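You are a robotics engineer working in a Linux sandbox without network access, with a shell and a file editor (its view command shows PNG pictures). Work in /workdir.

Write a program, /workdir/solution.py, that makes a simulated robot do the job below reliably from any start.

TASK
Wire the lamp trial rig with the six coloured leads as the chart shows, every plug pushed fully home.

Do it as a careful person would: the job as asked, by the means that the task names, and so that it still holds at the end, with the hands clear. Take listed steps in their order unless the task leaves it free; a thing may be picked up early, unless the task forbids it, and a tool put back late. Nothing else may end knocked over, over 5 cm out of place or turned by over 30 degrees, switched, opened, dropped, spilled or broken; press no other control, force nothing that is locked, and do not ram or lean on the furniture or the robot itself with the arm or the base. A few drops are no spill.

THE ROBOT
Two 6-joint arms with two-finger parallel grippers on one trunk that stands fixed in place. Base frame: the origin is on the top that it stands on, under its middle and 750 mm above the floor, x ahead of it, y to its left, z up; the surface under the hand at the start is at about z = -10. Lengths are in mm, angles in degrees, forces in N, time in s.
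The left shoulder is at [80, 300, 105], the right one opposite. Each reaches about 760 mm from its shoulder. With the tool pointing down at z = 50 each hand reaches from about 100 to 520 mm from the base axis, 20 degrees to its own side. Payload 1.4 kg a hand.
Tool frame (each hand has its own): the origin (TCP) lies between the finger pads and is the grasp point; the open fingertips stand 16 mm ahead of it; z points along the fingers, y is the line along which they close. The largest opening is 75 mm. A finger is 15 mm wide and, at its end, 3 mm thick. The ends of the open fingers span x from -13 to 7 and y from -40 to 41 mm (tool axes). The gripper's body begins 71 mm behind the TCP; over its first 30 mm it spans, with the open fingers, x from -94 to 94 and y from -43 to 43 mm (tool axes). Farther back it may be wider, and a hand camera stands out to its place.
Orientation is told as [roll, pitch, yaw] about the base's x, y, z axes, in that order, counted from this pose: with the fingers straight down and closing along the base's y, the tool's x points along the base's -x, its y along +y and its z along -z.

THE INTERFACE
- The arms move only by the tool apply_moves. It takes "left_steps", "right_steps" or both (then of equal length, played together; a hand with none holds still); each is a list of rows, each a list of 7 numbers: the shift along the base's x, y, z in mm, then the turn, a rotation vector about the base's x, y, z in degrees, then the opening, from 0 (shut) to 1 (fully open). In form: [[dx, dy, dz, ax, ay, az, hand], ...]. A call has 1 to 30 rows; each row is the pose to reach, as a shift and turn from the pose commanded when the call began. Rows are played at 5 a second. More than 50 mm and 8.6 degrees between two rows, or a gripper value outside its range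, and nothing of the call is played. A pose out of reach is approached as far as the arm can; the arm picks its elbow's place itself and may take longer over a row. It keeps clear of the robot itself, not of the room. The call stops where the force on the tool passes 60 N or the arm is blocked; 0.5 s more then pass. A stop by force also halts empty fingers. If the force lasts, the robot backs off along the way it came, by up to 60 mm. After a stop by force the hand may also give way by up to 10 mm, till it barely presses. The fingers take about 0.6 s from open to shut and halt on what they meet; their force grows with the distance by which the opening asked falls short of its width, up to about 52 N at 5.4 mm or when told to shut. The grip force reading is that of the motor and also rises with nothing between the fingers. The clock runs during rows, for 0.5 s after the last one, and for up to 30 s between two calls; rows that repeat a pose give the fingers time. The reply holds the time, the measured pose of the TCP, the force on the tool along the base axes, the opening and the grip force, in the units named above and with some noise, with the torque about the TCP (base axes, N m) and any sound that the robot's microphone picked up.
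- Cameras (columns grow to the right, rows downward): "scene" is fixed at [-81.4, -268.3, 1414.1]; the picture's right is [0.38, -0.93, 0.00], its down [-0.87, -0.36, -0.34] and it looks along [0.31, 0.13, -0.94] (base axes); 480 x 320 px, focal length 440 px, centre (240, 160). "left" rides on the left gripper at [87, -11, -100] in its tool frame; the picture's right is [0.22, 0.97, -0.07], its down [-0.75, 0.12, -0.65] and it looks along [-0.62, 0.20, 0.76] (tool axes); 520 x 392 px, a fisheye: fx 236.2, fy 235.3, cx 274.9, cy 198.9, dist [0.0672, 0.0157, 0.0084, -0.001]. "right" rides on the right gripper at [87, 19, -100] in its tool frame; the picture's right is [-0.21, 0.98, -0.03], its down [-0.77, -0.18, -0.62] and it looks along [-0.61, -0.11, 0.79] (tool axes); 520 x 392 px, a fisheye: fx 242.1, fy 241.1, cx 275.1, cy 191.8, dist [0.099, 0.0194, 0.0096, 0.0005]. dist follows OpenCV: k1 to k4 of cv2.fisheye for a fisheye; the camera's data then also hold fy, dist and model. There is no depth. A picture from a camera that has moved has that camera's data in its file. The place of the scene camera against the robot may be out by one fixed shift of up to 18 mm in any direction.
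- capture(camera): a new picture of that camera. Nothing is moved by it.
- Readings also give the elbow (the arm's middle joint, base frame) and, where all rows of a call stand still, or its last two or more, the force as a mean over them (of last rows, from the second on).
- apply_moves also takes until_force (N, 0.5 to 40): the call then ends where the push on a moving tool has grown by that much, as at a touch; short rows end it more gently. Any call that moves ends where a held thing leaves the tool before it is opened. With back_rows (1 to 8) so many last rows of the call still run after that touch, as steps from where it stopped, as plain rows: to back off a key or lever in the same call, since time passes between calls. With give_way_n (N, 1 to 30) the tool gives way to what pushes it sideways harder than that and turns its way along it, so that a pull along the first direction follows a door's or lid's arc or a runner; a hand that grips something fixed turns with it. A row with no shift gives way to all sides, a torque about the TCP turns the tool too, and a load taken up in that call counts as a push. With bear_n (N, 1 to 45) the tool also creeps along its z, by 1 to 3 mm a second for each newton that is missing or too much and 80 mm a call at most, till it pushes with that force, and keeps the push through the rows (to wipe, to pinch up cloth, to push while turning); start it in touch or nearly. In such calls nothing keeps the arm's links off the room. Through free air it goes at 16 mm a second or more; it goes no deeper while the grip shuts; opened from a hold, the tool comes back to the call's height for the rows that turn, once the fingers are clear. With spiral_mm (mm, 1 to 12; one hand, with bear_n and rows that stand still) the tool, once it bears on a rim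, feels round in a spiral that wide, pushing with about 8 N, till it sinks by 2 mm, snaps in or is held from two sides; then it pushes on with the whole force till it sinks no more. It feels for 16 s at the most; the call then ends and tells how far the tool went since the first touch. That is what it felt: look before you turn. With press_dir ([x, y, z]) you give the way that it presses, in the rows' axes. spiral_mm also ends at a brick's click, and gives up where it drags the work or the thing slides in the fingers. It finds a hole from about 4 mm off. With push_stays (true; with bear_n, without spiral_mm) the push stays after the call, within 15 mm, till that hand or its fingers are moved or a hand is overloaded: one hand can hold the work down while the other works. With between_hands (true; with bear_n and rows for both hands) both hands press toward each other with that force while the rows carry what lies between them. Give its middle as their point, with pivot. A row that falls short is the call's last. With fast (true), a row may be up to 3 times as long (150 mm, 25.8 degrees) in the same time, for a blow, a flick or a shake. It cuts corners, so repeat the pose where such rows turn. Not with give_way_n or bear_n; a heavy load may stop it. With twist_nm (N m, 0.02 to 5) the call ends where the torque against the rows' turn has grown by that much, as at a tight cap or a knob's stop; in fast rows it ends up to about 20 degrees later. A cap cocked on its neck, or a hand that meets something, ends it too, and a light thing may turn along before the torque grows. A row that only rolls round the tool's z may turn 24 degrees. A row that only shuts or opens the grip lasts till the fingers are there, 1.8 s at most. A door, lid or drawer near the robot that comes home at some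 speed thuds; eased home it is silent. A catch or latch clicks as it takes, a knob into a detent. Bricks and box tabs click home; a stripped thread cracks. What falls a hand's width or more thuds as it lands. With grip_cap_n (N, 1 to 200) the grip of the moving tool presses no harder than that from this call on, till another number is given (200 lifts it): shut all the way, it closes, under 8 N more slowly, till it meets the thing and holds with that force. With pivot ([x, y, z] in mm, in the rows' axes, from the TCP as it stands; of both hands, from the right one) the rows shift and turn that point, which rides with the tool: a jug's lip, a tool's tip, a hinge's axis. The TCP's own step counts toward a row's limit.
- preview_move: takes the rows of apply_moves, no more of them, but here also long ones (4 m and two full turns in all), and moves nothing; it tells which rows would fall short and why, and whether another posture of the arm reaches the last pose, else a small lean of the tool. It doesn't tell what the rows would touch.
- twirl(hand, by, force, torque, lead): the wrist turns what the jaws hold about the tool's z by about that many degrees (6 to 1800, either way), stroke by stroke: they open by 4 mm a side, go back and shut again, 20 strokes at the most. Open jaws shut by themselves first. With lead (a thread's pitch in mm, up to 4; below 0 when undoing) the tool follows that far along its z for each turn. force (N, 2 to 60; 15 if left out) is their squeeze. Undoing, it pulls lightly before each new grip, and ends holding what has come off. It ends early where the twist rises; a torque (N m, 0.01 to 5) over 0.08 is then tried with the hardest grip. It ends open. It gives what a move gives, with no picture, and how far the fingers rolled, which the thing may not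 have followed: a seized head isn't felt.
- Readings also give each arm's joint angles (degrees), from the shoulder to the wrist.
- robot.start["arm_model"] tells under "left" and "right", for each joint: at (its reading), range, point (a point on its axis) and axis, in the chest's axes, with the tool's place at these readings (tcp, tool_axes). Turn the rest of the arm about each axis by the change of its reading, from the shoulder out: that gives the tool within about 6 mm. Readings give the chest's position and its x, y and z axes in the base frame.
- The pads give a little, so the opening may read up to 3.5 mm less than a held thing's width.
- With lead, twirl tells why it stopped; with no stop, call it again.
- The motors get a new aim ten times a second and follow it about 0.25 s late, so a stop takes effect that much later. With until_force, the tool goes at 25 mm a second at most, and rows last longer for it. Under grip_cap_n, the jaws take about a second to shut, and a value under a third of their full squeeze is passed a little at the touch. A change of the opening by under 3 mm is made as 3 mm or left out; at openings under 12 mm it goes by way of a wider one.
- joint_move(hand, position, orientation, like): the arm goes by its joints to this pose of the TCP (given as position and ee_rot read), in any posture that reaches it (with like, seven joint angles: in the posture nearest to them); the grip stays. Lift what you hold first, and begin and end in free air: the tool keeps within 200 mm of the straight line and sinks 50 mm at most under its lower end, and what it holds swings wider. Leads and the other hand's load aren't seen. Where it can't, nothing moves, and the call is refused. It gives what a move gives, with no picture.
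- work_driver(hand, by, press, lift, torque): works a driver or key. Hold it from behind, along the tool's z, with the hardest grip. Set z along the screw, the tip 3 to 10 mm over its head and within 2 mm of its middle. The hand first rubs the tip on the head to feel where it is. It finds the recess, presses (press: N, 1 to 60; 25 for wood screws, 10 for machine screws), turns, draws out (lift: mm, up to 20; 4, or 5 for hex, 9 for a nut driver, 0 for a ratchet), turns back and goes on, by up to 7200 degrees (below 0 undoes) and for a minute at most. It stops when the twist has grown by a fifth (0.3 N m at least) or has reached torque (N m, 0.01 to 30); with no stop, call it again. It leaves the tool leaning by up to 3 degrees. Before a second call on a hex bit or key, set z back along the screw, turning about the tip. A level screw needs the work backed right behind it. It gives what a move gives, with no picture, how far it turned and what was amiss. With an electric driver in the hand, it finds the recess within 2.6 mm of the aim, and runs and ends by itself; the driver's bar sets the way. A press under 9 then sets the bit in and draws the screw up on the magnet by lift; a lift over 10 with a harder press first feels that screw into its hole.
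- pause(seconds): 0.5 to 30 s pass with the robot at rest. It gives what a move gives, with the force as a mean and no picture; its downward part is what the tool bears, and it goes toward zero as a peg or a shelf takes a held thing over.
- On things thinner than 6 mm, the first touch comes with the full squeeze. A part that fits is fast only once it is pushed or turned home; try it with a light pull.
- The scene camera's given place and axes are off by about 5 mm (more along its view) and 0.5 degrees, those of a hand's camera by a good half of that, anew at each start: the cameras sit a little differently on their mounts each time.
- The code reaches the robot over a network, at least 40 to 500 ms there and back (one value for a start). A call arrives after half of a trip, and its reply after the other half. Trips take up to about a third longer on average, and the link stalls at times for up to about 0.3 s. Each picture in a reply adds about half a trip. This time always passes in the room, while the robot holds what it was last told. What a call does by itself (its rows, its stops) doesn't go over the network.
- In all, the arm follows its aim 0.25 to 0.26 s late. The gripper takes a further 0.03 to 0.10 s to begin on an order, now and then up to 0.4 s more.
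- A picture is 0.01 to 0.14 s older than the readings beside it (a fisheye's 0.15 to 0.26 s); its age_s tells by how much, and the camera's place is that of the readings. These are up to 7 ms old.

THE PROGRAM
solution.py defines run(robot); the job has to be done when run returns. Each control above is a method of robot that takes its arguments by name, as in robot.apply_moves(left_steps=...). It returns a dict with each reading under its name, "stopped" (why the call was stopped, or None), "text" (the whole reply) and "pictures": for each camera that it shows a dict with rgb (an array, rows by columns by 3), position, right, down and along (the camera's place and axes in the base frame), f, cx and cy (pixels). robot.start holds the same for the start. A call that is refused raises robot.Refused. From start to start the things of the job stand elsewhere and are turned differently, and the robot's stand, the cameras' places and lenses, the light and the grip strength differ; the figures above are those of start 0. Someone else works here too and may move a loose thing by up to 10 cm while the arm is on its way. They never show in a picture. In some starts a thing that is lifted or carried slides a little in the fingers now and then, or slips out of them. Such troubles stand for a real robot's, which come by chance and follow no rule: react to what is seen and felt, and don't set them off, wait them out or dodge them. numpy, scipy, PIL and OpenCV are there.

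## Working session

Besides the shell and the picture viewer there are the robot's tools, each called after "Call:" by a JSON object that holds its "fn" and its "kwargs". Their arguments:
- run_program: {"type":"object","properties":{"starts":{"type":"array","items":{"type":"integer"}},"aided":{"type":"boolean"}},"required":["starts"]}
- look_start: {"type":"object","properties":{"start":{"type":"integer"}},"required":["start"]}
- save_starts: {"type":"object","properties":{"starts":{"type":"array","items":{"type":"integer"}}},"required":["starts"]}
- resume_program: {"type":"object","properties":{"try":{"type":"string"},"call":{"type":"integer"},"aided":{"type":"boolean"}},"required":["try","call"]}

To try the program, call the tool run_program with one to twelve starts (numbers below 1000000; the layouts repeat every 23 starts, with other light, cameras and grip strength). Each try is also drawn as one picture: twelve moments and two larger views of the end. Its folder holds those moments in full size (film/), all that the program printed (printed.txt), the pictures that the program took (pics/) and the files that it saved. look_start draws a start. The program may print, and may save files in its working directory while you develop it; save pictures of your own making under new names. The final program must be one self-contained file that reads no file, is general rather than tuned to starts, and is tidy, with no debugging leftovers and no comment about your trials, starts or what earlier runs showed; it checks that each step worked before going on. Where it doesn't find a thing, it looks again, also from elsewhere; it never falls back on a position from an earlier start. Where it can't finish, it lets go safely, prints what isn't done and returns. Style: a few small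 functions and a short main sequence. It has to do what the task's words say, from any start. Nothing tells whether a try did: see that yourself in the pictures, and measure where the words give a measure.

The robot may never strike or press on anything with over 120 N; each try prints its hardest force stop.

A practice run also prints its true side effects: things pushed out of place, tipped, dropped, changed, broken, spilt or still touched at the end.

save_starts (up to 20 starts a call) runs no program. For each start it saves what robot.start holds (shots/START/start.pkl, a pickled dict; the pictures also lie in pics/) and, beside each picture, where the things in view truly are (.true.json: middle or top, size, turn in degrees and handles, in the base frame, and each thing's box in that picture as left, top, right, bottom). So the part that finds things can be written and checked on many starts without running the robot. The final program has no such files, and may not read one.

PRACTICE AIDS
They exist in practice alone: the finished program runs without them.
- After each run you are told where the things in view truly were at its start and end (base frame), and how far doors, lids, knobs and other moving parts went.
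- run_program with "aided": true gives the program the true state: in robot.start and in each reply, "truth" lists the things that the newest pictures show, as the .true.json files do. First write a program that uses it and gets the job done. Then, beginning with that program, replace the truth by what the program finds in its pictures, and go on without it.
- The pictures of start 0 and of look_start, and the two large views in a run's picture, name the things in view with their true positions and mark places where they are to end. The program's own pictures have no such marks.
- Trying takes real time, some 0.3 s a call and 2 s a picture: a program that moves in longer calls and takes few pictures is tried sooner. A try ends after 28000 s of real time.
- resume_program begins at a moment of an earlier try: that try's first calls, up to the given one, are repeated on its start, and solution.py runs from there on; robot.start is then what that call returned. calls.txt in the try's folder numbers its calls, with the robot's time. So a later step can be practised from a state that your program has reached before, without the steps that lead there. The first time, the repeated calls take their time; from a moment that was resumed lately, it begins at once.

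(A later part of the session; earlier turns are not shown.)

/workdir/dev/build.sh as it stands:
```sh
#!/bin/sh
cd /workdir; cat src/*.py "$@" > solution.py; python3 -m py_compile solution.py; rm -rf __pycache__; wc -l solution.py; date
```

Call:
{"fn": "run_program", "kwargs": {"starts": [7036,7037,7038,7039,7040,7041,7042,7043,7044,7045,7046,7047]}}

```text
start 7036: the program ran to its end; ended at 998 s after 680 calls; force stops 0; side effects: none; picture: runs/054_start7036/film.png
truly, at the start (base frame, mm): brown rig lead middle [351.0, -36.0, 1.0]; brown lead plug middle [361.0, 106.0, 0.0], turned -174.0 degrees; brown lead plug middle [367.0, -177.0, 0.0], turned -5.0 degrees; black rig lead middle [79.0, -41.0, -4.0]; black lead plug middle [141.0, 91.0, 0.0], turned -47.0 degrees; black lead plug middle [119.0, -173.0, 0.0], turned -135.0 degrees; purple rig lead middle [282.0, 78.0, -4.0]; purple lead plug middle [268.0, 211.0, 0.0], turned 149.0 degrees; purple lead plug middle [360.0, -43.0, 0.0], turned 34.0 degrees; red rig lead middle [152.0, -443.0, -3.0]; red lead plug middle [190.0, -252.0, 0.0], turned -36.0 degrees; red lead plug middle [202.0, -635.0, 0.0], turned -168.0 degrees; yellow rig lead middle [301.0, -453.0, -4.0]; yellow lead plug middle [293.0, -301.0, 0.0], turned 0.0 degrees; yellow lead plug middle [264.0, -601.0, 0.0], turned 144.0 degrees; white rig lead middle [211.0, -327.0, -3.0]
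truly, at the end (base frame, mm): brown rig lead middle [333.0, 110.0, 22.0]; brown lead plug middle [411.0, 154.0, 36.0], turned -91.0 degrees; brown lead plug middle [408.0, 65.0, 36.0], turned 88.0 degrees; black rig lead middle [326.0, -56.0, 29.0]; black lead plug middle [407.0, 24.0, 36.0], turned -91.0 degrees; black lead plug middle [401.0, -132.0, 37.0], turned -90.0 degrees; purple rig lead middle [327.0, -116.0, 25.0]; purple lead plug middle [404.0, -53.0, 36.0], turned 63.0 degrees; purple lead plug middle [400.0, -173.0, 36.0], turned -93.0 degrees; red rig lead middle [317.0, -362.0, 15.0]; red lead plug middle [398.0, -220.0, 36.0], turned -91.0 degrees; red lead plug middle [389.0, -502.0, 36.0], turned -96.0 degrees; yellow rig lead middle [319.0, -339.0, 21.0]; yellow lead plug middle [397.0, -262.0, 36.0], turned -82.0 degrees; yellow lead plug middle [392.0, -410.0, 36.0], turned -93.0 degrees; white rig lead middle [315.0, -445.0, 23.0]
All twelve plugs snapped in.

start 7037: the program ran to its end; ended at 1211 s after 701 calls; force stops 0; side effects: none; picture: runs/054_start7037/film.png
truly, at the start (base frame, mm): brown rig lead middle [245.0, 400.0, -3.0]; brown lead plug middle [302.0, 524.0, 1.0], turned 145.0 degrees; brown lead plug middle [281.0, 281.0, 1.0], turned 44.0 degrees; black rig lead middle [182.0, 379.0, -1.0]; black lead plug middle [153.0, 525.0, 1.0], turned 175.0 degrees; black lead plug middle [258.0, 248.0, 1.0], turned 38.0 degrees; purple rig lead middle [204.0, 294.0, -3.0]; purple lead plug middle [202.0, 439.0, 1.0], turned 1.0 degrees; purple lead plug middle [252.0, 164.0, 1.0], turned -147.0 degrees; red rig lead middle [100.0, -34.0, -3.0]; red lead plug middle [165.0, 147.0, 1.0], turned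 163.0 degrees; red lead plug middle [121.0, -229.0, 1.0], turned 17.0 degrees; yellow rig lead middle [277.0, -87.0, -3.0]; yellow lead plug middle [302.0, 60.0, 1.0], turned -23.0 degrees; yellow lead plug middle [341.0, -203.0, 1.0], turned -113.0 degrees; white rig lead middle [200.0, -143.0, -3.0]
truly, at the end (base frame, mm): brown rig lead middle [288.0, 413.0, 26.0]; brown lead plug middle [363.0, 468.0, 37.0], turned 90.0 degrees; brown lead plug middle [368.0, 379.0, 37.0], turned -91.0 degrees; black rig lead middle [300.0, 253.0, 24.0]; black lead plug middle [370.0, 337.0, 37.0], turned 83.0 degrees; black lead plug middle [379.0, 182.0, 37.0], turned -95.0 degrees; purple rig lead middle [301.0, 203.0, 34.0]; purple lead plug middle [375.0, 260.0, 37.0], turned -92.0 degrees; purple lead plug middle [381.0, 141.0, 37.0], turned 88.0 degrees; red rig lead middle [315.0, -47.0, 23.0]; red lead plug middle [384.0, 93.0, 37.0], turned 85.0 degrees; red lead plug middle [400.0, -188.0, 37.0], turned -89.0 degrees; yellow rig lead middle [315.0, -31.0, 19.0]; yellow lead plug middle [387.0, 52.0, 37.0], turned -86.0 degrees; yellow lead plug middle [395.0, -96.0, 37.0], turned -89.0 degrees; white rig lead middle [321.0, -137.0, 22.0]
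black lead: the black plug was not gripped
black lead: the black plug was not gripped
All twelve plugs snapped in.

start 7038: the program ran to its end; ended at 829 s after 617 calls; force stops 0; side effects: none; picture: runs/054_start7038/film.png
truly, at the start (base frame, mm): brown rig lead middle [357.0, 111.0, -7.0]; brown lead plug middle [298.0, 230.0, -3.0], turned 29.0 degrees; brown lead plug middle [357.0, -27.0, -3.0], turned 166.0 degrees; black rig lead middle [206.0, 17.0, -7.0]; black lead plug middle [175.0, 148.0, -3.0], turned 41.0 degrees; black lead plug middle [154.0, -122.0, -3.0], turned 151.0 degrees; purple rig lead middle [280.0, 173.0, -7.0]; purple lead plug middle [188.0, 269.0, -3.0], turned -113.0 degrees; purple lead plug middle [285.0, 42.0, -3.0], turned -33.0 degrees; red rig lead middle [169.0, -238.0, -7.0]; red lead plug middle [203.0, -41.0, -3.0], turned -1.0 degrees; red lead plug middle [198.0, -416.0, -3.0], turned -127.0 degrees; yellow rig lead middle [335.0, -272.0, -7.0]; yellow lead plug middle [400.0, -140.0, -3.0], turned -46.0 degrees; yellow lead plug middle [362.0, -411.0, -3.0], turned -147.0 degrees; white rig lead middle [304.0, -324.0, -7.0]
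truly, at the end (base frame, mm): brown rig lead middle [307.0, 239.0, 22.0]; brown lead plug middle [376.0, 305.0, 32.0], turned -79.0 degrees; brown lead plug middle [385.0, 215.0, 32.0], turned -84.0 degrees; black rig lead middle [324.0, 83.0, 22.0]; black lead plug middle [388.0, 176.0, 32.0], turned -81.0 degrees; black lead plug middle [407.0, 16.0, 32.0], turned -84.0 degrees; purple rig lead middle [333.0, 22.0, 19.0]; purple lead plug middle [398.0, 98.0, 32.0], turned -80.0 degrees; purple lead plug middle [412.0, -23.0, 32.0], turned 98.0 degrees; red rig lead middle [355.0, -218.0, 12.0]; red lead plug middle [417.0, -68.0, 32.0], turned -77.0 degrees; red lead plug middle [450.0, -348.0, 32.0], turned -90.0 degrees; yellow rig lead middle [356.0, -194.0, 16.0]; yellow lead plug middle [421.0, -107.0, 32.0], turned -70.0 degrees; yellow lead plug middle [439.0, -256.0, 32.0], turned -86.0 degrees; white rig lead middle [370.0, -300.0, 15.0]
All twelve plugs snapped in.

start 7039: the program ran to its end; ended at 3397 s after 3246 calls; force stops 0; side effects: none; picture: runs/054_start7039/film.png
truly, at the start (base frame, mm): brown rig lead middle [238.0, -31.0, 1.0]; brown lead plug middle [232.0, 115.0, 5.0], turned 176.0 degrees; brown lead plug middle [246.0, -174.0, 5.0], turned -11.0 degrees; black rig lead middle [106.0, -20.0, 1.0]; black lead plug middle [78.0, 120.0, 5.0], turned 23.0 degrees; black lead plug middle [89.0, -171.0, 5.0], turned 172.0 degrees; purple rig lead middle [139.0, 35.0, 1.0]; purple lead plug middle [107.0, 172.0, 5.0], turned 9.0 degrees; purple lead plug middle [160.0, -98.0, 5.0], turned -86.0 degrees; red rig lead middle [-20.0, -436.0, 1.0]; red lead plug middle [-44.0, -237.0, 5.0], turned -7.0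 degrees; yellow rig lead middle [223.0, -493.0, 1.0]; yellow lead plug middle [182.0, -347.0, 5.0], turned -137.0 degrees; yellow lead plug middle [248.0, -647.0, 5.0], turned 4.0 degrees; white rig lead middle [215.0, -389.0, 2.0]; white lead plug middle [297.0, -201.0, 5.0], turned 159.0 degrees
truly, at the end (base frame, mm): brown rig lead middle [231.0, 57.0, 25.0]; brown lead plug middle [307.0, 108.0, 40.0], turned 76.0 degrees; brown lead plug middle [306.0, 18.0, 40.0], turned -93.0 degrees; black rig lead middle [231.0, -111.0, 35.0]; black lead plug middle [305.0, -22.0, 40.0], turned -84.0 degrees; black lead plug middle [303.0, -181.0, 39.0], turned -93.0 degrees; purple rig lead middle [232.0, -162.0, 30.0]; purple lead plug middle [305.0, -100.0, 40.0], turned 74.0 degrees; purple lead plug middle [303.0, -221.0, 40.0], turned -91.0 degrees; red rig lead middle [239.0, -419.0, 41.0]; red lead plug middle [303.0, -267.0, 40.0], turned -90.0 degrees; red lead plug middle [300.0, -549.0, 40.0], turned 135.0 degrees; yellow rig lead middle [250.0, -389.0, 39.0]; white rig lead middle [247.0, -480.0, 25.0]; white lead plug middle [299.0, -641.0, 40.0], turned 92.0 degrees
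yellow lead: the right arm stopped: out of reach
yellow lead: the right arm stopped: out of reach
yellow lead: the right arm stopped: out of reach
yellow lead: the yellow plug was not gripped
yellow lead: the yellow plug was not gripped
white lead: no white plug can be found and reached
white lead: the plug didn't go into DRIVER 3
purple lead: the right arm stopped: out of reach
purple lead: the right arm stopped: out of reach
black lead: the black plug is not where it was seen
black lead: the plug in DRIVER IN is not home
red lead: the red plug is not where it was seen
All twelve plugs snapped in.

start 7040: the program ran to its end; ended at 840 s after 682 calls; force stops 0; side effects: none; picture: runs/054_start7040/film.png
truly, at the start (base frame, mm): brown rig lead middle [324.0, -18.0, -4.0]; brown lead plug middle [368.0, 115.0, 0.0], turned 138.0 degrees; brown lead plug middle [296.0, -161.0, 0.0], turned -4.0 degrees; black rig lead middle [123.0, 60.0, -4.0]; black lead plug middle [229.0, 167.0, 0.0], turned -51.0 degrees; black lead plug middle [82.0, -80.0, 0.0], turned 172.0 degrees; purple rig lead middle [270.0, 87.0, -4.0]; purple lead plug middle [306.0, 227.0, 0.0], turned -179.0 degrees; purple lead plug middle [229.0, -52.0, 0.0], turned -10.0 degrees; red rig lead middle [152.0, -392.0, -4.0]; red lead plug middle [170.0, -233.0, 0.0], turned 26.0 degrees; red lead plug middle [36.0, -528.0, 0.0], turned -177.0 degrees; yellow rig lead middle [332.0, -419.0, -4.0]; yellow lead plug middle [361.0, -270.0, 0.0], turned -28.0 degrees; yellow lead plug middle [285.0, -566.0, 0.0], turned 152.0 degrees; white rig lead middle [231.0, -396.0, -4.0]
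truly, at the end (base frame, mm): brown rig lead middle [320.0, 112.0, 25.0]; brown lead plug middle [399.0, 163.0, 37.0], turned 74.0 degrees; brown lead plug middle [396.0, 74.0, 37.0], turned -99.0 degrees; black rig lead middle [314.0, -46.0, 26.0]; black lead plug middle [394.0, 33.0, 37.0], turned 77.0 degrees; black lead plug middle [389.0, -122.0, 36.0], turned -98.0 degrees; purple rig lead middle [315.0, -107.0, 24.0]; purple lead plug middle [391.0, -45.0, 36.0], turned 82.0 degrees; purple lead plug middle [387.0, -164.0, 37.0], turned -93.0 degrees; red rig lead middle [301.0, -348.0, 18.0]; red lead plug middle [386.0, -211.0, 37.0], turned -90.0 degrees; red lead plug middle [376.0, -493.0, 37.0], turned -95.0 degrees; yellow rig lead middle [306.0, -332.0, 22.0]; yellow lead plug middle [383.0, -253.0, 36.0], turned -89.0 degrees; yellow lead plug middle [379.0, -401.0, 37.0], turned -99.0 degrees; white rig lead middle [301.0, -436.0, 19.0]
white lead: the right arm stopped: out of reach
All twelve plugs snapped in.

start 7041: the program ran to its end; ended at 817 s after 567 calls; force stops 0; side effects: none; picture: runs/054_start7041/film.png
truly, at the start (base frame, mm): brown rig lead middle [390.0, 204.0, -1.0]; brown lead plug middle [332.0, 307.0, 3.0], turned -118.0 degrees; brown lead plug middle [348.0, 75.0, 3.0], turned -32.0 degrees; black rig lead middle [176.0, 190.0, -1.0]; black lead plug middle [203.0, 338.0, 3.0], turned 173.0 degrees; black lead plug middle [154.0, 42.0, 3.0], turned -3.0 degrees; purple rig lead middle [243.0, 141.0, 0.0]; purple lead plug middle [151.0, 251.0, 3.0], turned -120.0 degrees; purple lead plug middle [304.0, 9.0, 2.0], turned 15.0 degrees; red rig lead middle [200.0, -307.0, -1.0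]; red lead plug middle [197.0, -105.0, 2.0], turned -16.0 degrees; red lead plug middle [155.0, -503.0, 2.0], turned 149.0 degrees; yellow rig lead middle [375.0, -300.0, -1.0]; yellow lead plug middle [397.0, -156.0, 3.0], turned -36.0 degrees; yellow lead plug middle [385.0, -454.0, 3.0], turned -179.0 degrees; white rig lead middle [285.0, -251.0, -1.0]
truly, at the end (base frame, mm): brown rig lead middle [340.0, 252.0, 28.0]; brown lead plug middle [419.0, 302.0, 38.0], turned 86.0 degrees; brown lead plug middle [417.0, 212.0, 38.0], turned -91.0 degrees; black rig lead middle [344.0, 85.0, 30.0]; black lead plug middle [419.0, 172.0, 39.0], turned 85.0 degrees; black lead plug middle [419.0, 14.0, 39.0], turned -89.0 degrees; purple rig lead middle [343.0, 27.0, 28.0]; purple lead plug middle [419.0, 94.0, 39.0], turned -88.0 degrees; purple lead plug middle [418.0, -27.0, 38.0], turned 93.0 degrees; red rig lead middle [341.0, -220.0, 19.0]; red lead plug middle [419.0, -73.0, 38.0], turned -87.0 degrees; red lead plug middle [420.0, -355.0, 38.0], turned -95.0 degrees; yellow rig lead middle [350.0, -201.0, 28.0]; yellow lead plug middle [419.0, -114.0, 38.0], turned -81.0 degrees; yellow lead plug middle [420.0, -263.0, 38.0], turned -103.0 degrees; white rig lead middle [345.0, -299.0, 21.0]
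All twelve plugs snapped in.

start 7042: the program ran to its end; ended at 905 s after 691 calls; force stops 0; side effects: none; picture: runs/054_start7042/film.png
truly, at the start (base frame, mm): brown rig lead middle [340.0, 50.0, -4.0]; brown lead plug middle [313.0, 194.0, 0.0], turned -161.0 degrees; brown lead plug middle [360.0, -95.0, 0.0], turned 7.0 degrees; black rig lead middle [272.0, 163.0, -4.0]; black lead plug middle [336.0, 306.0, 0.0], turned -20.0 degrees; black lead plug middle [208.0, 19.0, 0.0], turned 123.0 degrees; purple rig lead middle [238.0, 138.0, -3.0]; purple lead plug middle [255.0, 1.0, 0.0], turned -16.0 degrees; red rig lead middle [148.0, -282.0, -3.0]; red lead plug middle [258.0, -141.0, 0.0], turned -74.0 degrees; red lead plug middle [157.0, -473.0, 0.0], turned 178.0 degrees; yellow rig lead middle [335.0, -387.0, -4.0]; yellow lead plug middle [327.0, -231.0, 0.0], turned 180.0 degrees; yellow lead plug middle [338.0, -541.0, 0.0], turned -12.0 degrees; white rig lead middle [190.0, -271.0, -4.0]; white lead plug middle [93.0, -102.0, 0.0], turned 23.0 degrees
truly, at the end (base frame, mm): brown rig lead middle [314.0, 183.0, 25.0]; brown lead plug middle [394.0, 228.0, 36.0], turned 87.0 degrees; brown lead plug middle [391.0, 139.0, 36.0], turned 107.0 degrees; black rig lead middle [310.0, 19.0, 24.0]; black lead plug middle [389.0, 97.0, 36.0], turned -33.0 degrees; black lead plug middle [384.0, -57.0, 36.0], turned -98.0 degrees; purple rig lead middle [350.0, -62.0, 64.0]; purple lead plug middle [386.0, 19.0, 37.0], turned 99.0 degrees; purple lead plug middle [382.0, -99.0, 36.0], turned -91.0 degrees; red rig lead middle [299.0, -288.0, 13.0]; red lead plug middle [381.0, -147.0, 36.0], turned -86.0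 degrees; red lead plug middle [371.0, -429.0, 36.0], turned -95.0 degrees; yellow rig lead middle [301.0, -266.0, 20.0]; yellow lead plug middle [380.0, -188.0, 36.0], turned 74.0 degrees; yellow lead plug middle [375.0, -336.0, 36.0], turned -96.0 degrees; white rig lead middle [297.0, -378.0, 20.0]
purple lead: the purple plug is not where it was seen
All twelve plugs snapped in.

start 7043: the program ran to its end; ended at 1124 s after 712 calls; force stops 0; side effects: none; picture: runs/054_start7043/film.png
truly, at the start (base frame, mm): brown rig lead middle [346.0, 154.0, -3.0]; brown lead plug middle [247.0, 256.0, 1.0], turned -127.0 degrees; brown lead plug middle [375.0, 24.0, 1.0], turned -23.0 degrees; black rig lead middle [100.0, 6.0, -3.0]; black lead plug middle [150.0, 143.0, 1.0], turned 151.0 degrees; black lead plug middle [152.0, -85.0, 1.0], turned 83.0 degrees; purple rig lead middle [300.0, 46.0, -3.0]; purple lead plug middle [281.0, 189.0, 1.0], turned 175.0 degrees; purple lead plug middle [353.0, -89.0, 1.0], turned 23.0 degrees; red rig lead middle [283.0, -453.0, -3.0]; red lead plug middle [207.0, -269.0, 1.0], turned 42.0 degrees; red lead plug middle [354.0, -644.0, 1.0], turned -156.0 degrees; yellow rig lead middle [347.0, -375.0, -2.0]; yellow lead plug middle [319.0, -233.0, 1.0], turned -132.0 degrees; yellow lead plug middle [334.0, -530.0, 1.0], turned -3.0 degrees; white rig lead middle [221.0, -328.0, -3.0]
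truly, at the end (base frame, mm): brown rig lead middle [327.0, 166.0, 23.0]; brown lead plug middle [405.0, 216.0, 37.0], turned 84.0 degrees; brown lead plug middle [403.0, 126.0, 37.0], turned -93.0 degrees; black rig lead middle [326.0, 0.0, 28.0]; black lead plug middle [402.0, 85.0, 37.0], turned -80.0 degrees; black lead plug middle [400.0, -71.0, 37.0], turned -91.0 degrees; purple rig lead middle [326.0, -54.0, 23.0]; purple lead plug middle [401.0, 8.0, 37.0], turned 82.0 degrees; purple lead plug middle [399.0, -112.0, 38.0], turned -90.0 degrees; red rig lead middle [316.0, -299.0, 16.0]; red lead plug middle [398.0, -159.0, 37.0], turned -90.0 degrees; red lead plug middle [393.0, -441.0, 37.0], turned -98.0 degrees; yellow rig lead middle [320.0, -275.0, 20.0]; yellow lead plug middle [397.0, -200.0, 37.0], turned -88.0 degrees; yellow lead plug middle [395.0, -349.0, 37.0], turned 98.0 degrees; white rig lead middle [318.0, -386.0, 22.0]
All twelve plugs snapped in.

start 7044: the program ran to its end; ended at 1058 s after 786 calls; force stops 0; side effects: none; picture: runs/054_start7044/film.png
truly, at the start (base frame, mm): brown rig lead middle [209.0, -37.0, -4.0]; brown lead plug middle [328.0, -95.0, 0.0], turned -94.0 degrees; black rig lead middle [122.0, -17.0, -4.0]; purple rig lead middle [178.0, -68.0, -4.0]; purple lead plug middle [285.0, -157.0, 0.0], turned -116.0 degrees; red rig lead middle [405.0, -415.0, -4.0]; red lead plug middle [256.0, -309.0, 0.0], turned 81.0 degrees; red lead plug middle [437.0, -595.0, 0.0], turned 178.0 degrees; yellow rig lead middle [555.0, -384.0, -4.0]; yellow lead plug middle [447.0, -272.0, 0.0], turned -137.0 degrees; yellow lead plug middle [661.0, -498.0, 0.0], turned 47.0 degrees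; white rig lead middle [542.0, -440.0, -4.0]; white lead plug middle [406.0, -307.0, 0.0], turned -100.0 degrees; white lead plug middle [612.0, -629.0, 0.0], turned 2.0 degrees
truly, at the end (base frame, mm): brown rig lead middle [199.0, 36.0, 22.0]; brown lead plug middle [227.0, 126.0, 36.0], turned -48.0 degrees; brown lead plug middle [282.0, 55.0, 36.0], turned -53.0 degrees; black rig lead middle [297.0, -89.0, 31.0]; black lead plug middle [307.0, 23.0, 36.0], turned -52.0 degrees; black lead plug middle [404.0, -100.0, 36.0], turned -52.0 degrees; purple rig lead middle [337.0, -135.0, 23.0]; purple lead plug middle [355.0, -38.0, 36.0], turned -49.0 degrees; purple lead plug middle [430.0, -133.0, 36.0], turned -53.0 degrees; red rig lead middle [481.0, -329.0, 21.0]; red lead plug middle [457.0, -170.0, 36.0], turned -43.0 degrees; red lead plug middle [633.0, -391.0, 36.0], turned 128.0 degrees; yellow rig lead middle [473.0, -311.0, 17.0]; yellow lead plug middle [483.0, -202.0, 36.0], turned -49.0 degrees; yellow lead plug middle [576.0, -318.0, 36.0], turned -54.0 degrees; white rig lead middle [540.0, -398.0, 23.0]
black lead: the black plug is not where it was seen
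black lead: the lead was not gripped
All twelve plugs snapped in.

start 7045: the program ran to its end; ended at 1166 s after 1020 calls; force stops 0; side effects: none; picture: runs/054_start7045/film.png
truly, at the start (base frame, mm): brown rig lead middle [386.0, 145.0, 0.0]; brown lead plug middle [338.0, 260.0, 4.0], turned 176.0 degrees; brown lead plug middle [343.0, 25.0, 4.0], turned -49.0 degrees; black rig lead middle [182.0, 175.0, 0.0]; black lead plug middle [157.0, 24.0, 4.0], turned 158.0 degrees; purple rig lead middle [291.0, 225.0, 0.0]; purple lead plug middle [277.0, 370.0, 4.0], turned -162.0 degrees; purple lead plug middle [292.0, 78.0, 4.0], turned -2.0 degrees; red rig lead middle [194.0, -214.0, 0.0]; red lead plug middle [260.0, -27.0, 4.0], turned -54.0 degrees; red lead plug middle [131.0, -409.0, 4.0], turned 149.0 degrees; yellow rig lead middle [327.0, -312.0, 0.0]; yellow lead plug middle [303.0, -160.0, 4.0], turned -156.0 degrees; yellow lead plug middle [344.0, -464.0, 4.0], turned -8.0 degrees; white rig lead middle [247.0, -305.0, 0.0]; white lead plug middle [238.0, -99.0, 4.0], turned -172.0 degrees
truly, at the end (base frame, mm): brown rig lead middle [345.0, 243.0, 27.0]; brown lead plug middle [423.0, 299.0, 40.0], turned -65.0 degrees; brown lead plug middle [415.0, 210.0, 40.0], turned -100.0 degrees; black rig lead middle [328.0, 91.0, 30.0]; black lead plug middle [411.0, 168.0, 40.0], turned -93.0 degrees; black lead plug middle [398.0, 13.0, 40.0], turned -103.0 degrees; purple rig lead middle [324.0, 36.0, 27.0]; purple lead plug middle [405.0, 91.0, 40.0], turned 70.0 degrees; purple lead plug middle [394.0, -28.0, 40.0], turned -97.0 degrees; red rig lead middle [298.0, -208.0, 18.0]; red lead plug middle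 [390.0, -75.0, 40.0], turned -86.0 degrees; red lead plug middle [366.0, -356.0, 40.0], turned -97.0 degrees; yellow rig lead middle [306.0, -189.0, 19.0]; yellow lead plug middle [387.0, -116.0, 40.0], turned 81.0 degrees; yellow lead plug middle [374.0, -264.0, 40.0], turned -98.0 degrees; white rig lead middle [296.0, -298.0, 20.0]
red lead: the right arm stopped: out of reach
red lead: the right arm stopped: out of reach
black lead: the lead was not gripped
All twelve plugs snapped in.

start 7046: the program ran to its end; ended at 1077 s after 697 calls; force stops 0; side effects: none; picture: runs/054_start7046/film.png
truly, at the start (base frame, mm): brown rig lead middle [344.0, 6.0, 2.0]; brown lead plug middle [315.0, 121.0, 5.0], turned -116.0 degrees; brown lead plug middle [297.0, -127.0, 5.0], turned -25.0 degrees; black rig lead middle [182.0, 17.0, 2.0]; black lead plug middle [173.0, 163.0, 5.0], turned 20.0 degrees; black lead plug middle [123.0, -118.0, 5.0], turned -21.0 degrees; purple rig lead middle [233.0, 52.0, 2.0]; purple lead plug middle [228.0, 189.0, 5.0], turned 6.0 degrees; purple lead plug middle [238.0, -82.0, 5.0], turned 23.0 degrees; red rig lead middle [209.0, -512.0, 3.0]; red lead plug middle [306.0, -666.0, 5.0], turned -117.0 degrees; yellow rig lead middle [304.0, -400.0, 2.0]; yellow lead plug middle [316.0, -255.0, 5.0], turned -40.0 degrees; yellow lead plug middle [355.0, -544.0, 5.0], turned -156.0 degrees; white rig lead middle [216.0, -476.0, 3.0]; white lead plug middle [210.0, -273.0, 5.0], turned -4.0 degrees
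truly, at the end (base frame, mm): brown rig lead middle [314.0, 132.0, 26.0]; brown lead plug middle [390.0, 180.0, 39.0], turned -73.0 degrees; brown lead plug middle [389.0, 89.0, 40.0], turned 96.0 degrees; black rig lead middle [317.0, -34.0, 30.0]; black lead plug middle [390.0, 51.0, 40.0], turned 22.0 degrees; black lead plug middle [391.0, -112.0, 40.0], turned -89.0 degrees; purple rig lead middle [319.0, -99.0, 29.0]; purple lead plug middle [390.0, -28.0, 40.0], turned -61.0 degrees; purple lead plug middle [391.0, -151.0, 40.0], turned -106.0 degrees; red rig lead middle [314.0, -337.0, 20.0]; red lead plug middle [391.0, -195.0, 40.0], turned -89.0 degrees; red lead plug middle [393.0, -477.0, 40.0], turned -91.0 degrees; yellow rig lead middle [317.0, -318.0, 26.0]; yellow lead plug middle [391.0, -234.0, 40.0], turned -81.0 degrees; yellow lead plug middle [393.0, -385.0, 40.0], turned -92.0 degrees; white rig lead middle [320.0, -421.0, 27.0]
All twelve plugs snapped in.

start 7047: the program ran to its end; ended at 808 s after 549 calls; force stops 0; side effects: none; picture: runs/054_start7047/film.png
truly, at the start (base frame, mm): brown rig lead middle [343.0, 64.0, -7.0]; brown lead plug middle [342.0, 207.0, -3.0], turned -163.0 degrees; brown lead plug middle [354.0, -79.0, -3.0], turned 11.0 degrees; black rig lead middle [133.0, -6.0, -7.0]; black lead plug middle [115.0, 121.0, -3.0], turned -124.0 degrees; black lead plug middle [59.0, -138.0, -3.0], turned -37.0 degrees; purple rig lead middle [233.0, 71.0, -7.0]; purple lead plug middle [277.0, 206.0, -3.0], turned 145.0 degrees; purple lead plug middle [232.0, -72.0, -3.0], turned -3.0 degrees; red rig lead middle [136.0, -316.0, -7.0]; red lead plug middle [120.0, -121.0,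 -3.0], turned 15.0 degrees; red lead plug middle [54.0, -492.0, -3.0], turned 134.0 degrees; yellow rig lead middle [349.0, -433.0, -7.0]; yellow lead plug middle [343.0, -282.0, -3.0], turned 35.0 degrees; yellow lead plug middle [339.0, -587.0, -3.0], turned 8.0 degrees; white rig lead middle [269.0, -459.0, -7.0]
truly, at the end (base frame, mm): brown rig lead middle [312.0, 135.0, 18.0]; brown lead plug middle [390.0, 182.0, 32.0], turned -88.0 degrees; brown lead plug middle [387.0, 91.0, 32.0], turned 95.0 degrees; black rig lead middle [310.0, -29.0, 21.0]; black lead plug middle [386.0, 52.0, 32.0], turned 86.0 degrees; black lead plug middle [383.0, -109.0, 32.0], turned -94.0 degrees; purple rig lead middle [310.0, -91.0, 20.0]; purple lead plug middle [385.0, -26.0, 32.0], turned 83.0 degrees; purple lead plug middle [382.0, -148.0, 32.0], turned -115.0 degrees; red rig lead middle [300.0, -334.0, 16.0]; red lead plug middle [382.0, -193.0, 32.0], turned -89.0 degrees; red lead plug middle [377.0, -475.0, 32.0], turned -107.0 degrees; yellow rig lead middle [305.0, -311.0, 12.0]; yellow lead plug middle [381.0, -233.0, 32.0], turned -89.0 degrees; yellow lead plug middle [379.0, -383.0, 32.0], turned 122.0 degrees; white rig lead middle [303.0, -417.0, 16.0]
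All twelve plugs snapped in.
```

```bash
cd /workdir; ls runs | tail -20; cat dev/t_end.py; python3 dev/t_end.py $(cd runs; ls -d 054_*); cp solution.py /tmp/sol_before.py; dev/build.sh; cmp solution.py /tmp/sol_before.py && echo same
```

```text
049_start7031
049_start7032
049_start7034
049_start7035
050_start7030
051_start7030
052_start7030
053_start7030
054_start7036
054_start7037
054_start7038
054_start7039
054_start7040
054_start7041
054_start7042
054_start7043
054_start7044
054_start7045
054_start7046
054_start7047
import sys,glob,os,cv2,numpy as np
sys.path.insert(0,'dev'); from mont import mont
ims=[]
for run in sys.argv[1:]:
    F=sorted(glob.glob(f'runs/{run}/pics/*.png'),key=lambda f:int(os.path.basename(f).split('_')[0]))[-3:]
    for f in F:
        im=cv2.imread(f)[::-1,::-1][110:340].copy(); cv2.putText(im,run[9:],(3,14),0,.5,(0,255,255),1); ims.append(im)
mont(ims,'v/a.png',3)
1609 solution.py
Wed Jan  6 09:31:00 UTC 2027
same
```

```bash
cd /workdir; python3 dev/t_end.py 054_start7036 054_start7037 054_start7038 054_start7039; cp v/a.png v/e1.png; python3 dev/t_end.py 054_start7040 054_start7041 054_start7042 054_start7043; cp v/a.png v/e2.png; python3 dev/t_end.py 054_start7044 054_start7045 054_start7046 054_start7047; cp v/a.png v/e3.png; ls runs/054_start7041 runs/054_start7041/film; tail -50 runs/054_start7041/printed.txt
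```

```text
runs/054_start7041:
calls.txt
film
film.png
pics
printed.txt
solution.py

runs/054_start7041/film:
00_0s.png
01_24s.png
02_64s.png
03_95s.png
04_128s.png
05_188s.png
06_262s.png
07_331s.png
08_409s.png
09_510s.png
10_704s.png
11_817s.png
All twelve plugs snapped in.
```

View /workdir/v/e1.png

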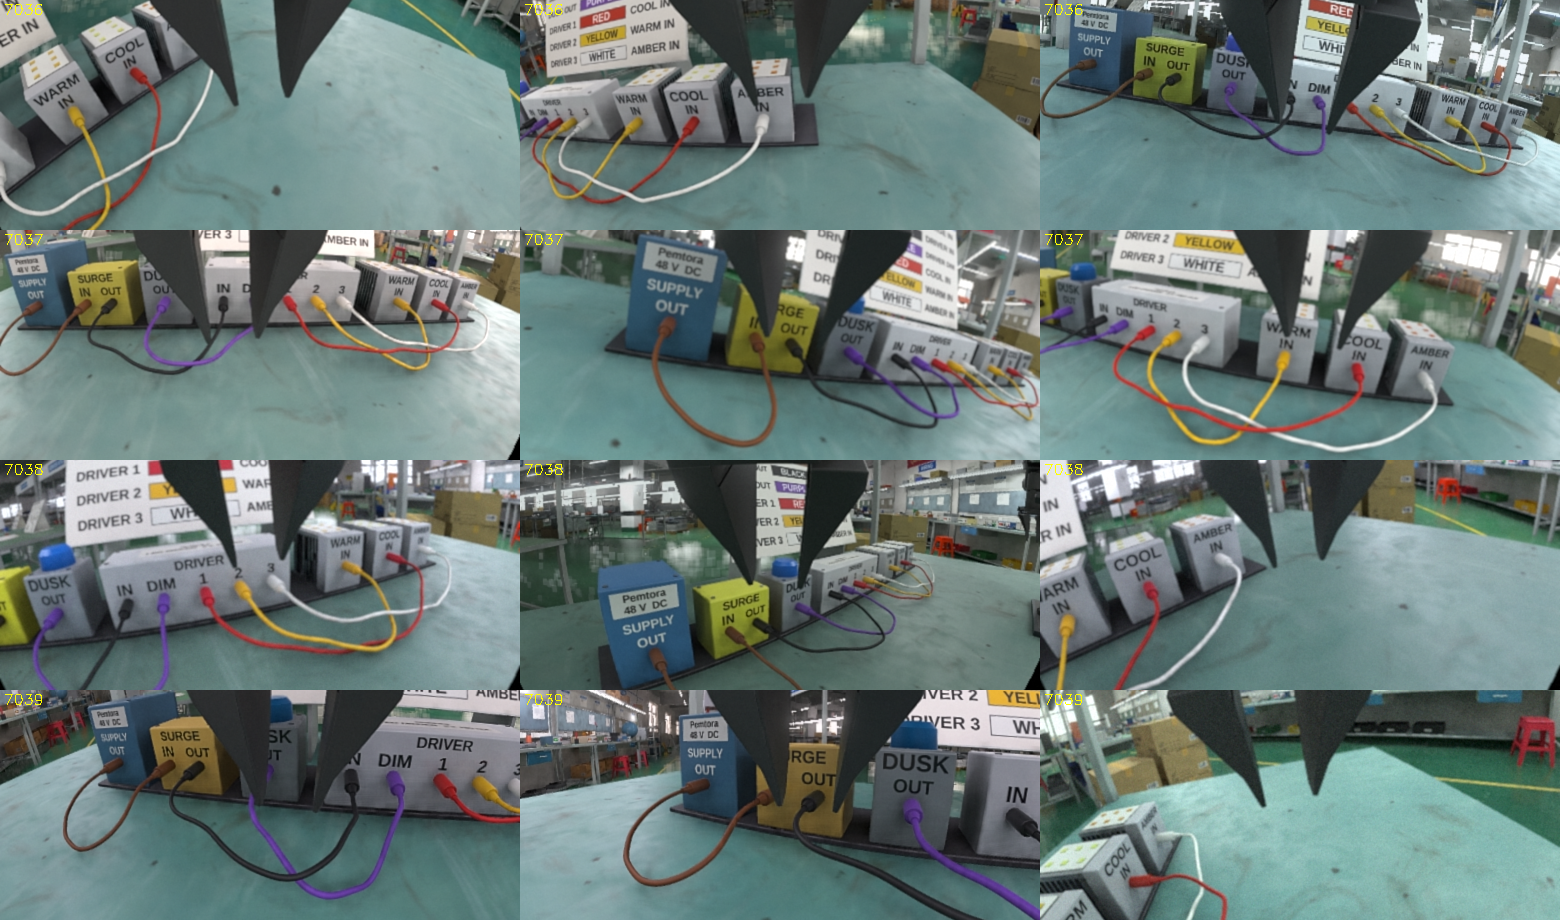

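View /workdir/v/e2.png

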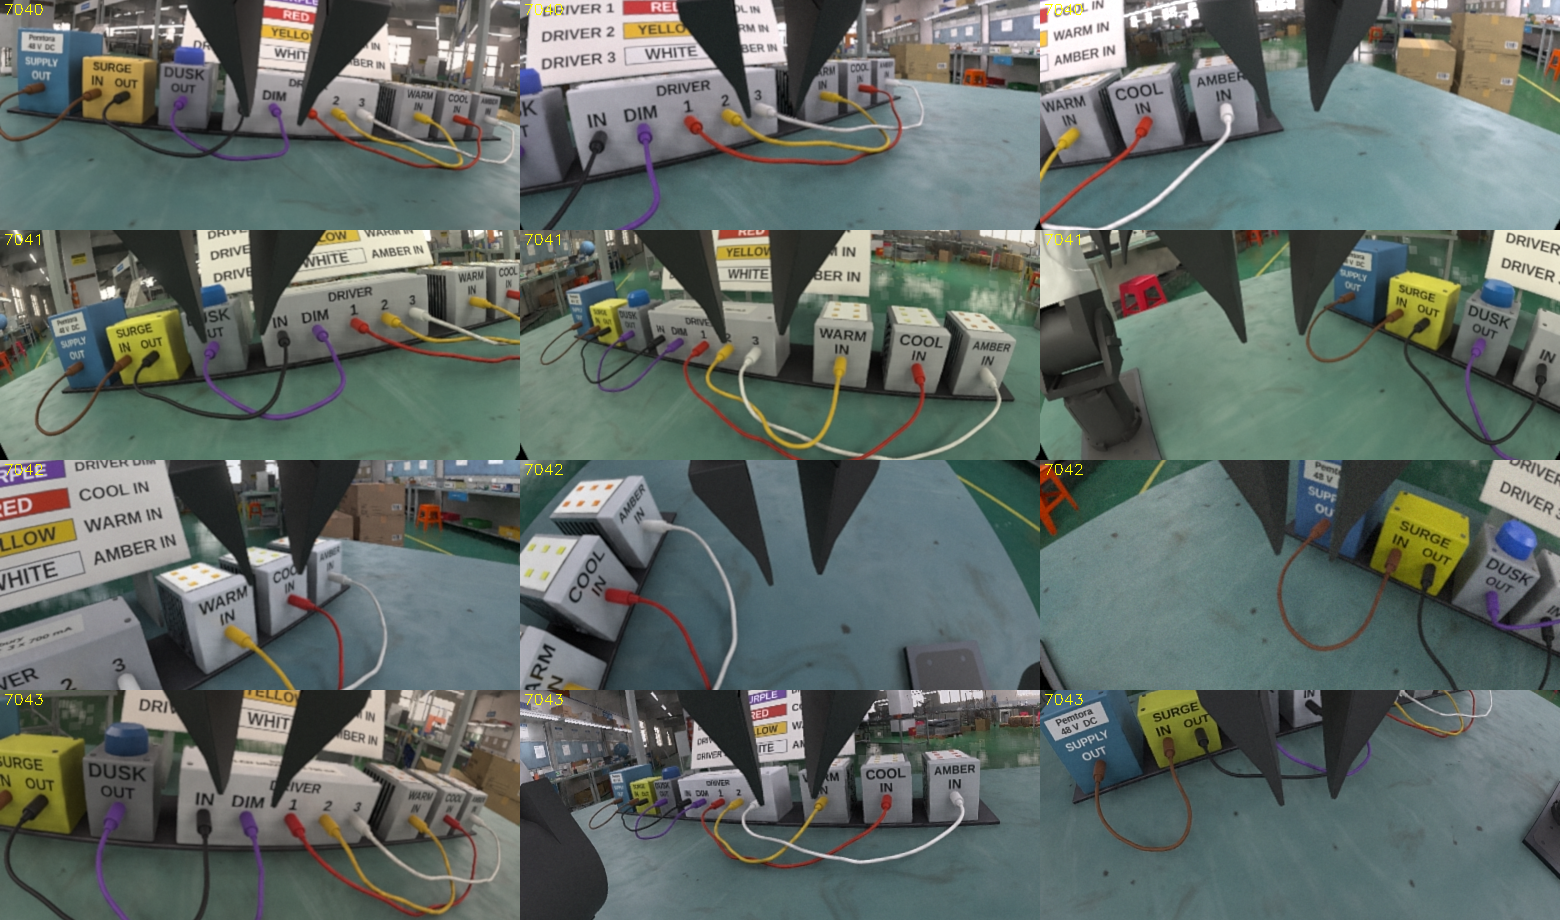

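View /workdir/v/e3.png

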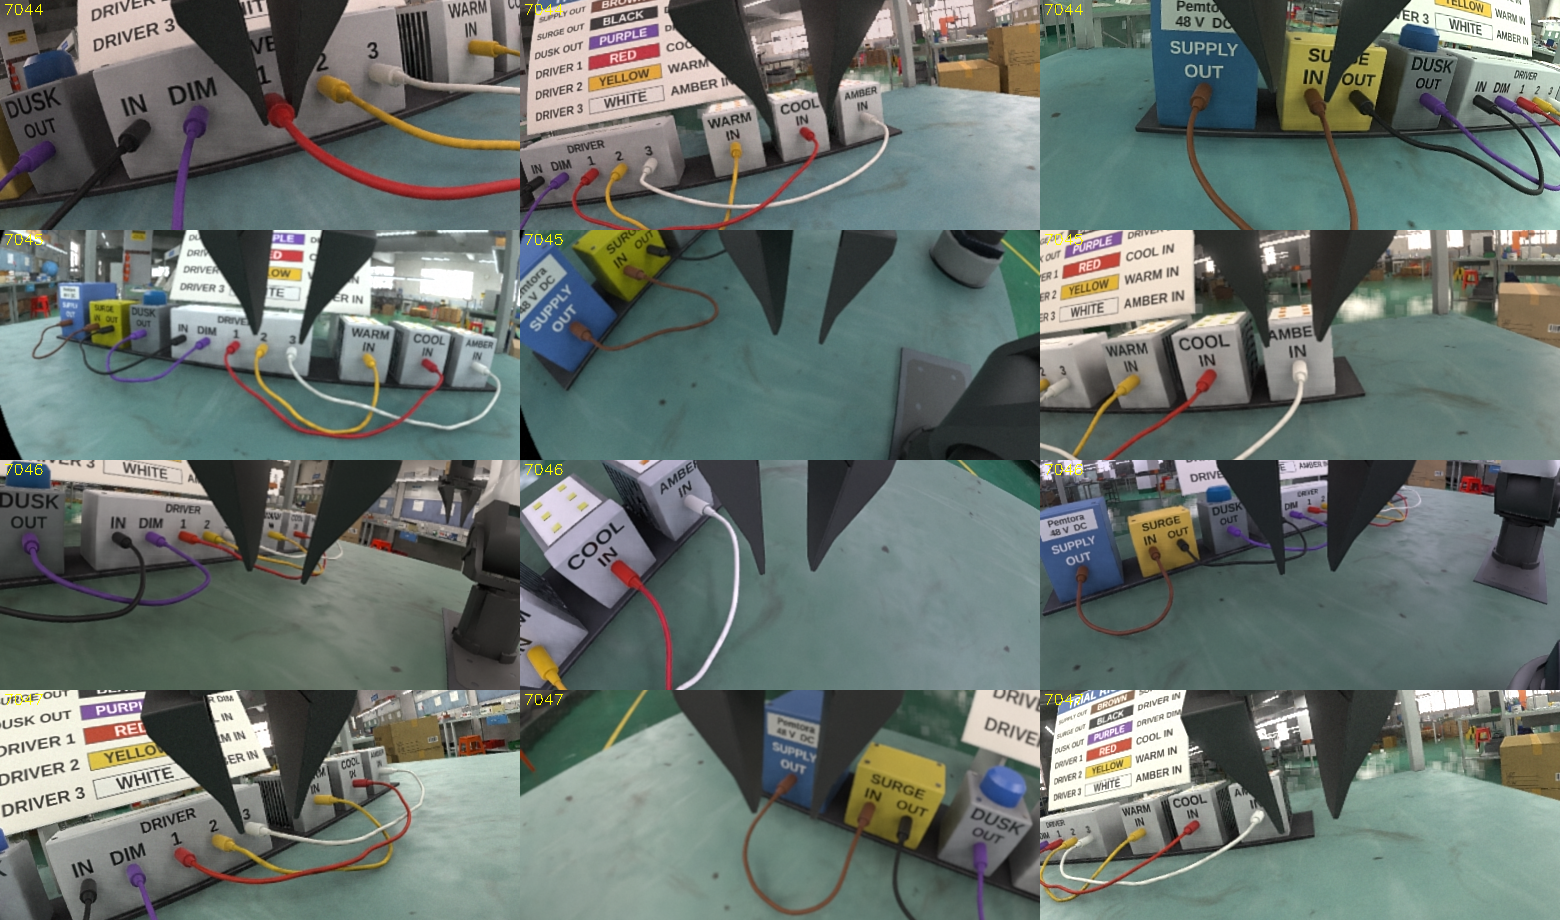

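```bash
cd /workdir; ls runs/054_start7041/pics | wc -l; grep -n -i "snap\|click" runs/054_start7041/calls.txt | head -40; tail -5 runs/054_start7041/calls.txt | cut -c1-400; cat dev/t_pics.py; grep -n "^def \|^class \|    def " src/g_task.py
```

```text
190
563 806.0 s preview_move
564 809.7 s apply_moves
565 809.8 s capture
566 810.1 s preview_move
567 816.6 s apply_moves
import sys,glob,os,cv2
sys.path.insert(0,'dev'); from mont import mont
F=sorted(glob.glob(f'runs/{sys.argv[1]}/pics/*.png'),key=lambda f:int(os.path.basename(f).split('_')[0])); ims=[]; s=float(sys.argv[3])
for i in eval(sys.argv[2]):
    im=cv2.resize(cv2.imread(F[i])[::-1,::-1][70:],None,fx=s,fy=s,interpolation=cv2.INTER_AREA); cv2.putText(im,str(i),(3,14),0,.5,(0,255,255),2); ims.append(im)
mont(ims,'v/a.png',int(1900/520/s))
3:def views_of(cell, spot, yaws, tilts):
15:def read_chart(cell):
30:def look_at(cell, spot):
36:def loose_plugs(cell, colour):
40:def forget(cell, plugs):
44:def search(cell, colour):
66:class Askew(Trouble):
70:def holds_plug(arm):
74:def hover(cell, grasp, plug):
92:def pick_up(arm, pose, back=None):
104:def way_back(cell, grasp, plug):
112:def take(cell, grasp, plug):
123:def release(arm, away):
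130:def lay(cell, arm, pose):
136:def move_plug(cell, grasp, plug, place):
143:def drag_lead(cell, grasp, pose, place):
151:def tip_from(mouth, arm):
155:def bring_tip(grasp, mouth, place, drift, tolerance):
168:def push_in(cell, arm, mouth, in_hole=False):
188:def draws_out(arm, mouth):
198:def leave_in(cell, arm, socket, home):
206:def tip_to_steer(cell, arm, mouth, seen):
216:def plug_in(cell, grasp, plug, socket):
238:def regrip(cell, grasp, socket):
252:def press_home(cell, grasp, socket):
257:def take_out(cell, grasp, socket):
265:def let_go(cell, arm):
267:    def at_rig():
284:def next_steps(cell, colour, move_first):
309:def step(cell, colour, troubles):
319:def wire(cell, colour):
338:def precedence(cell, colour):
345:def wire_all(cell):
357:def run(robot):
```

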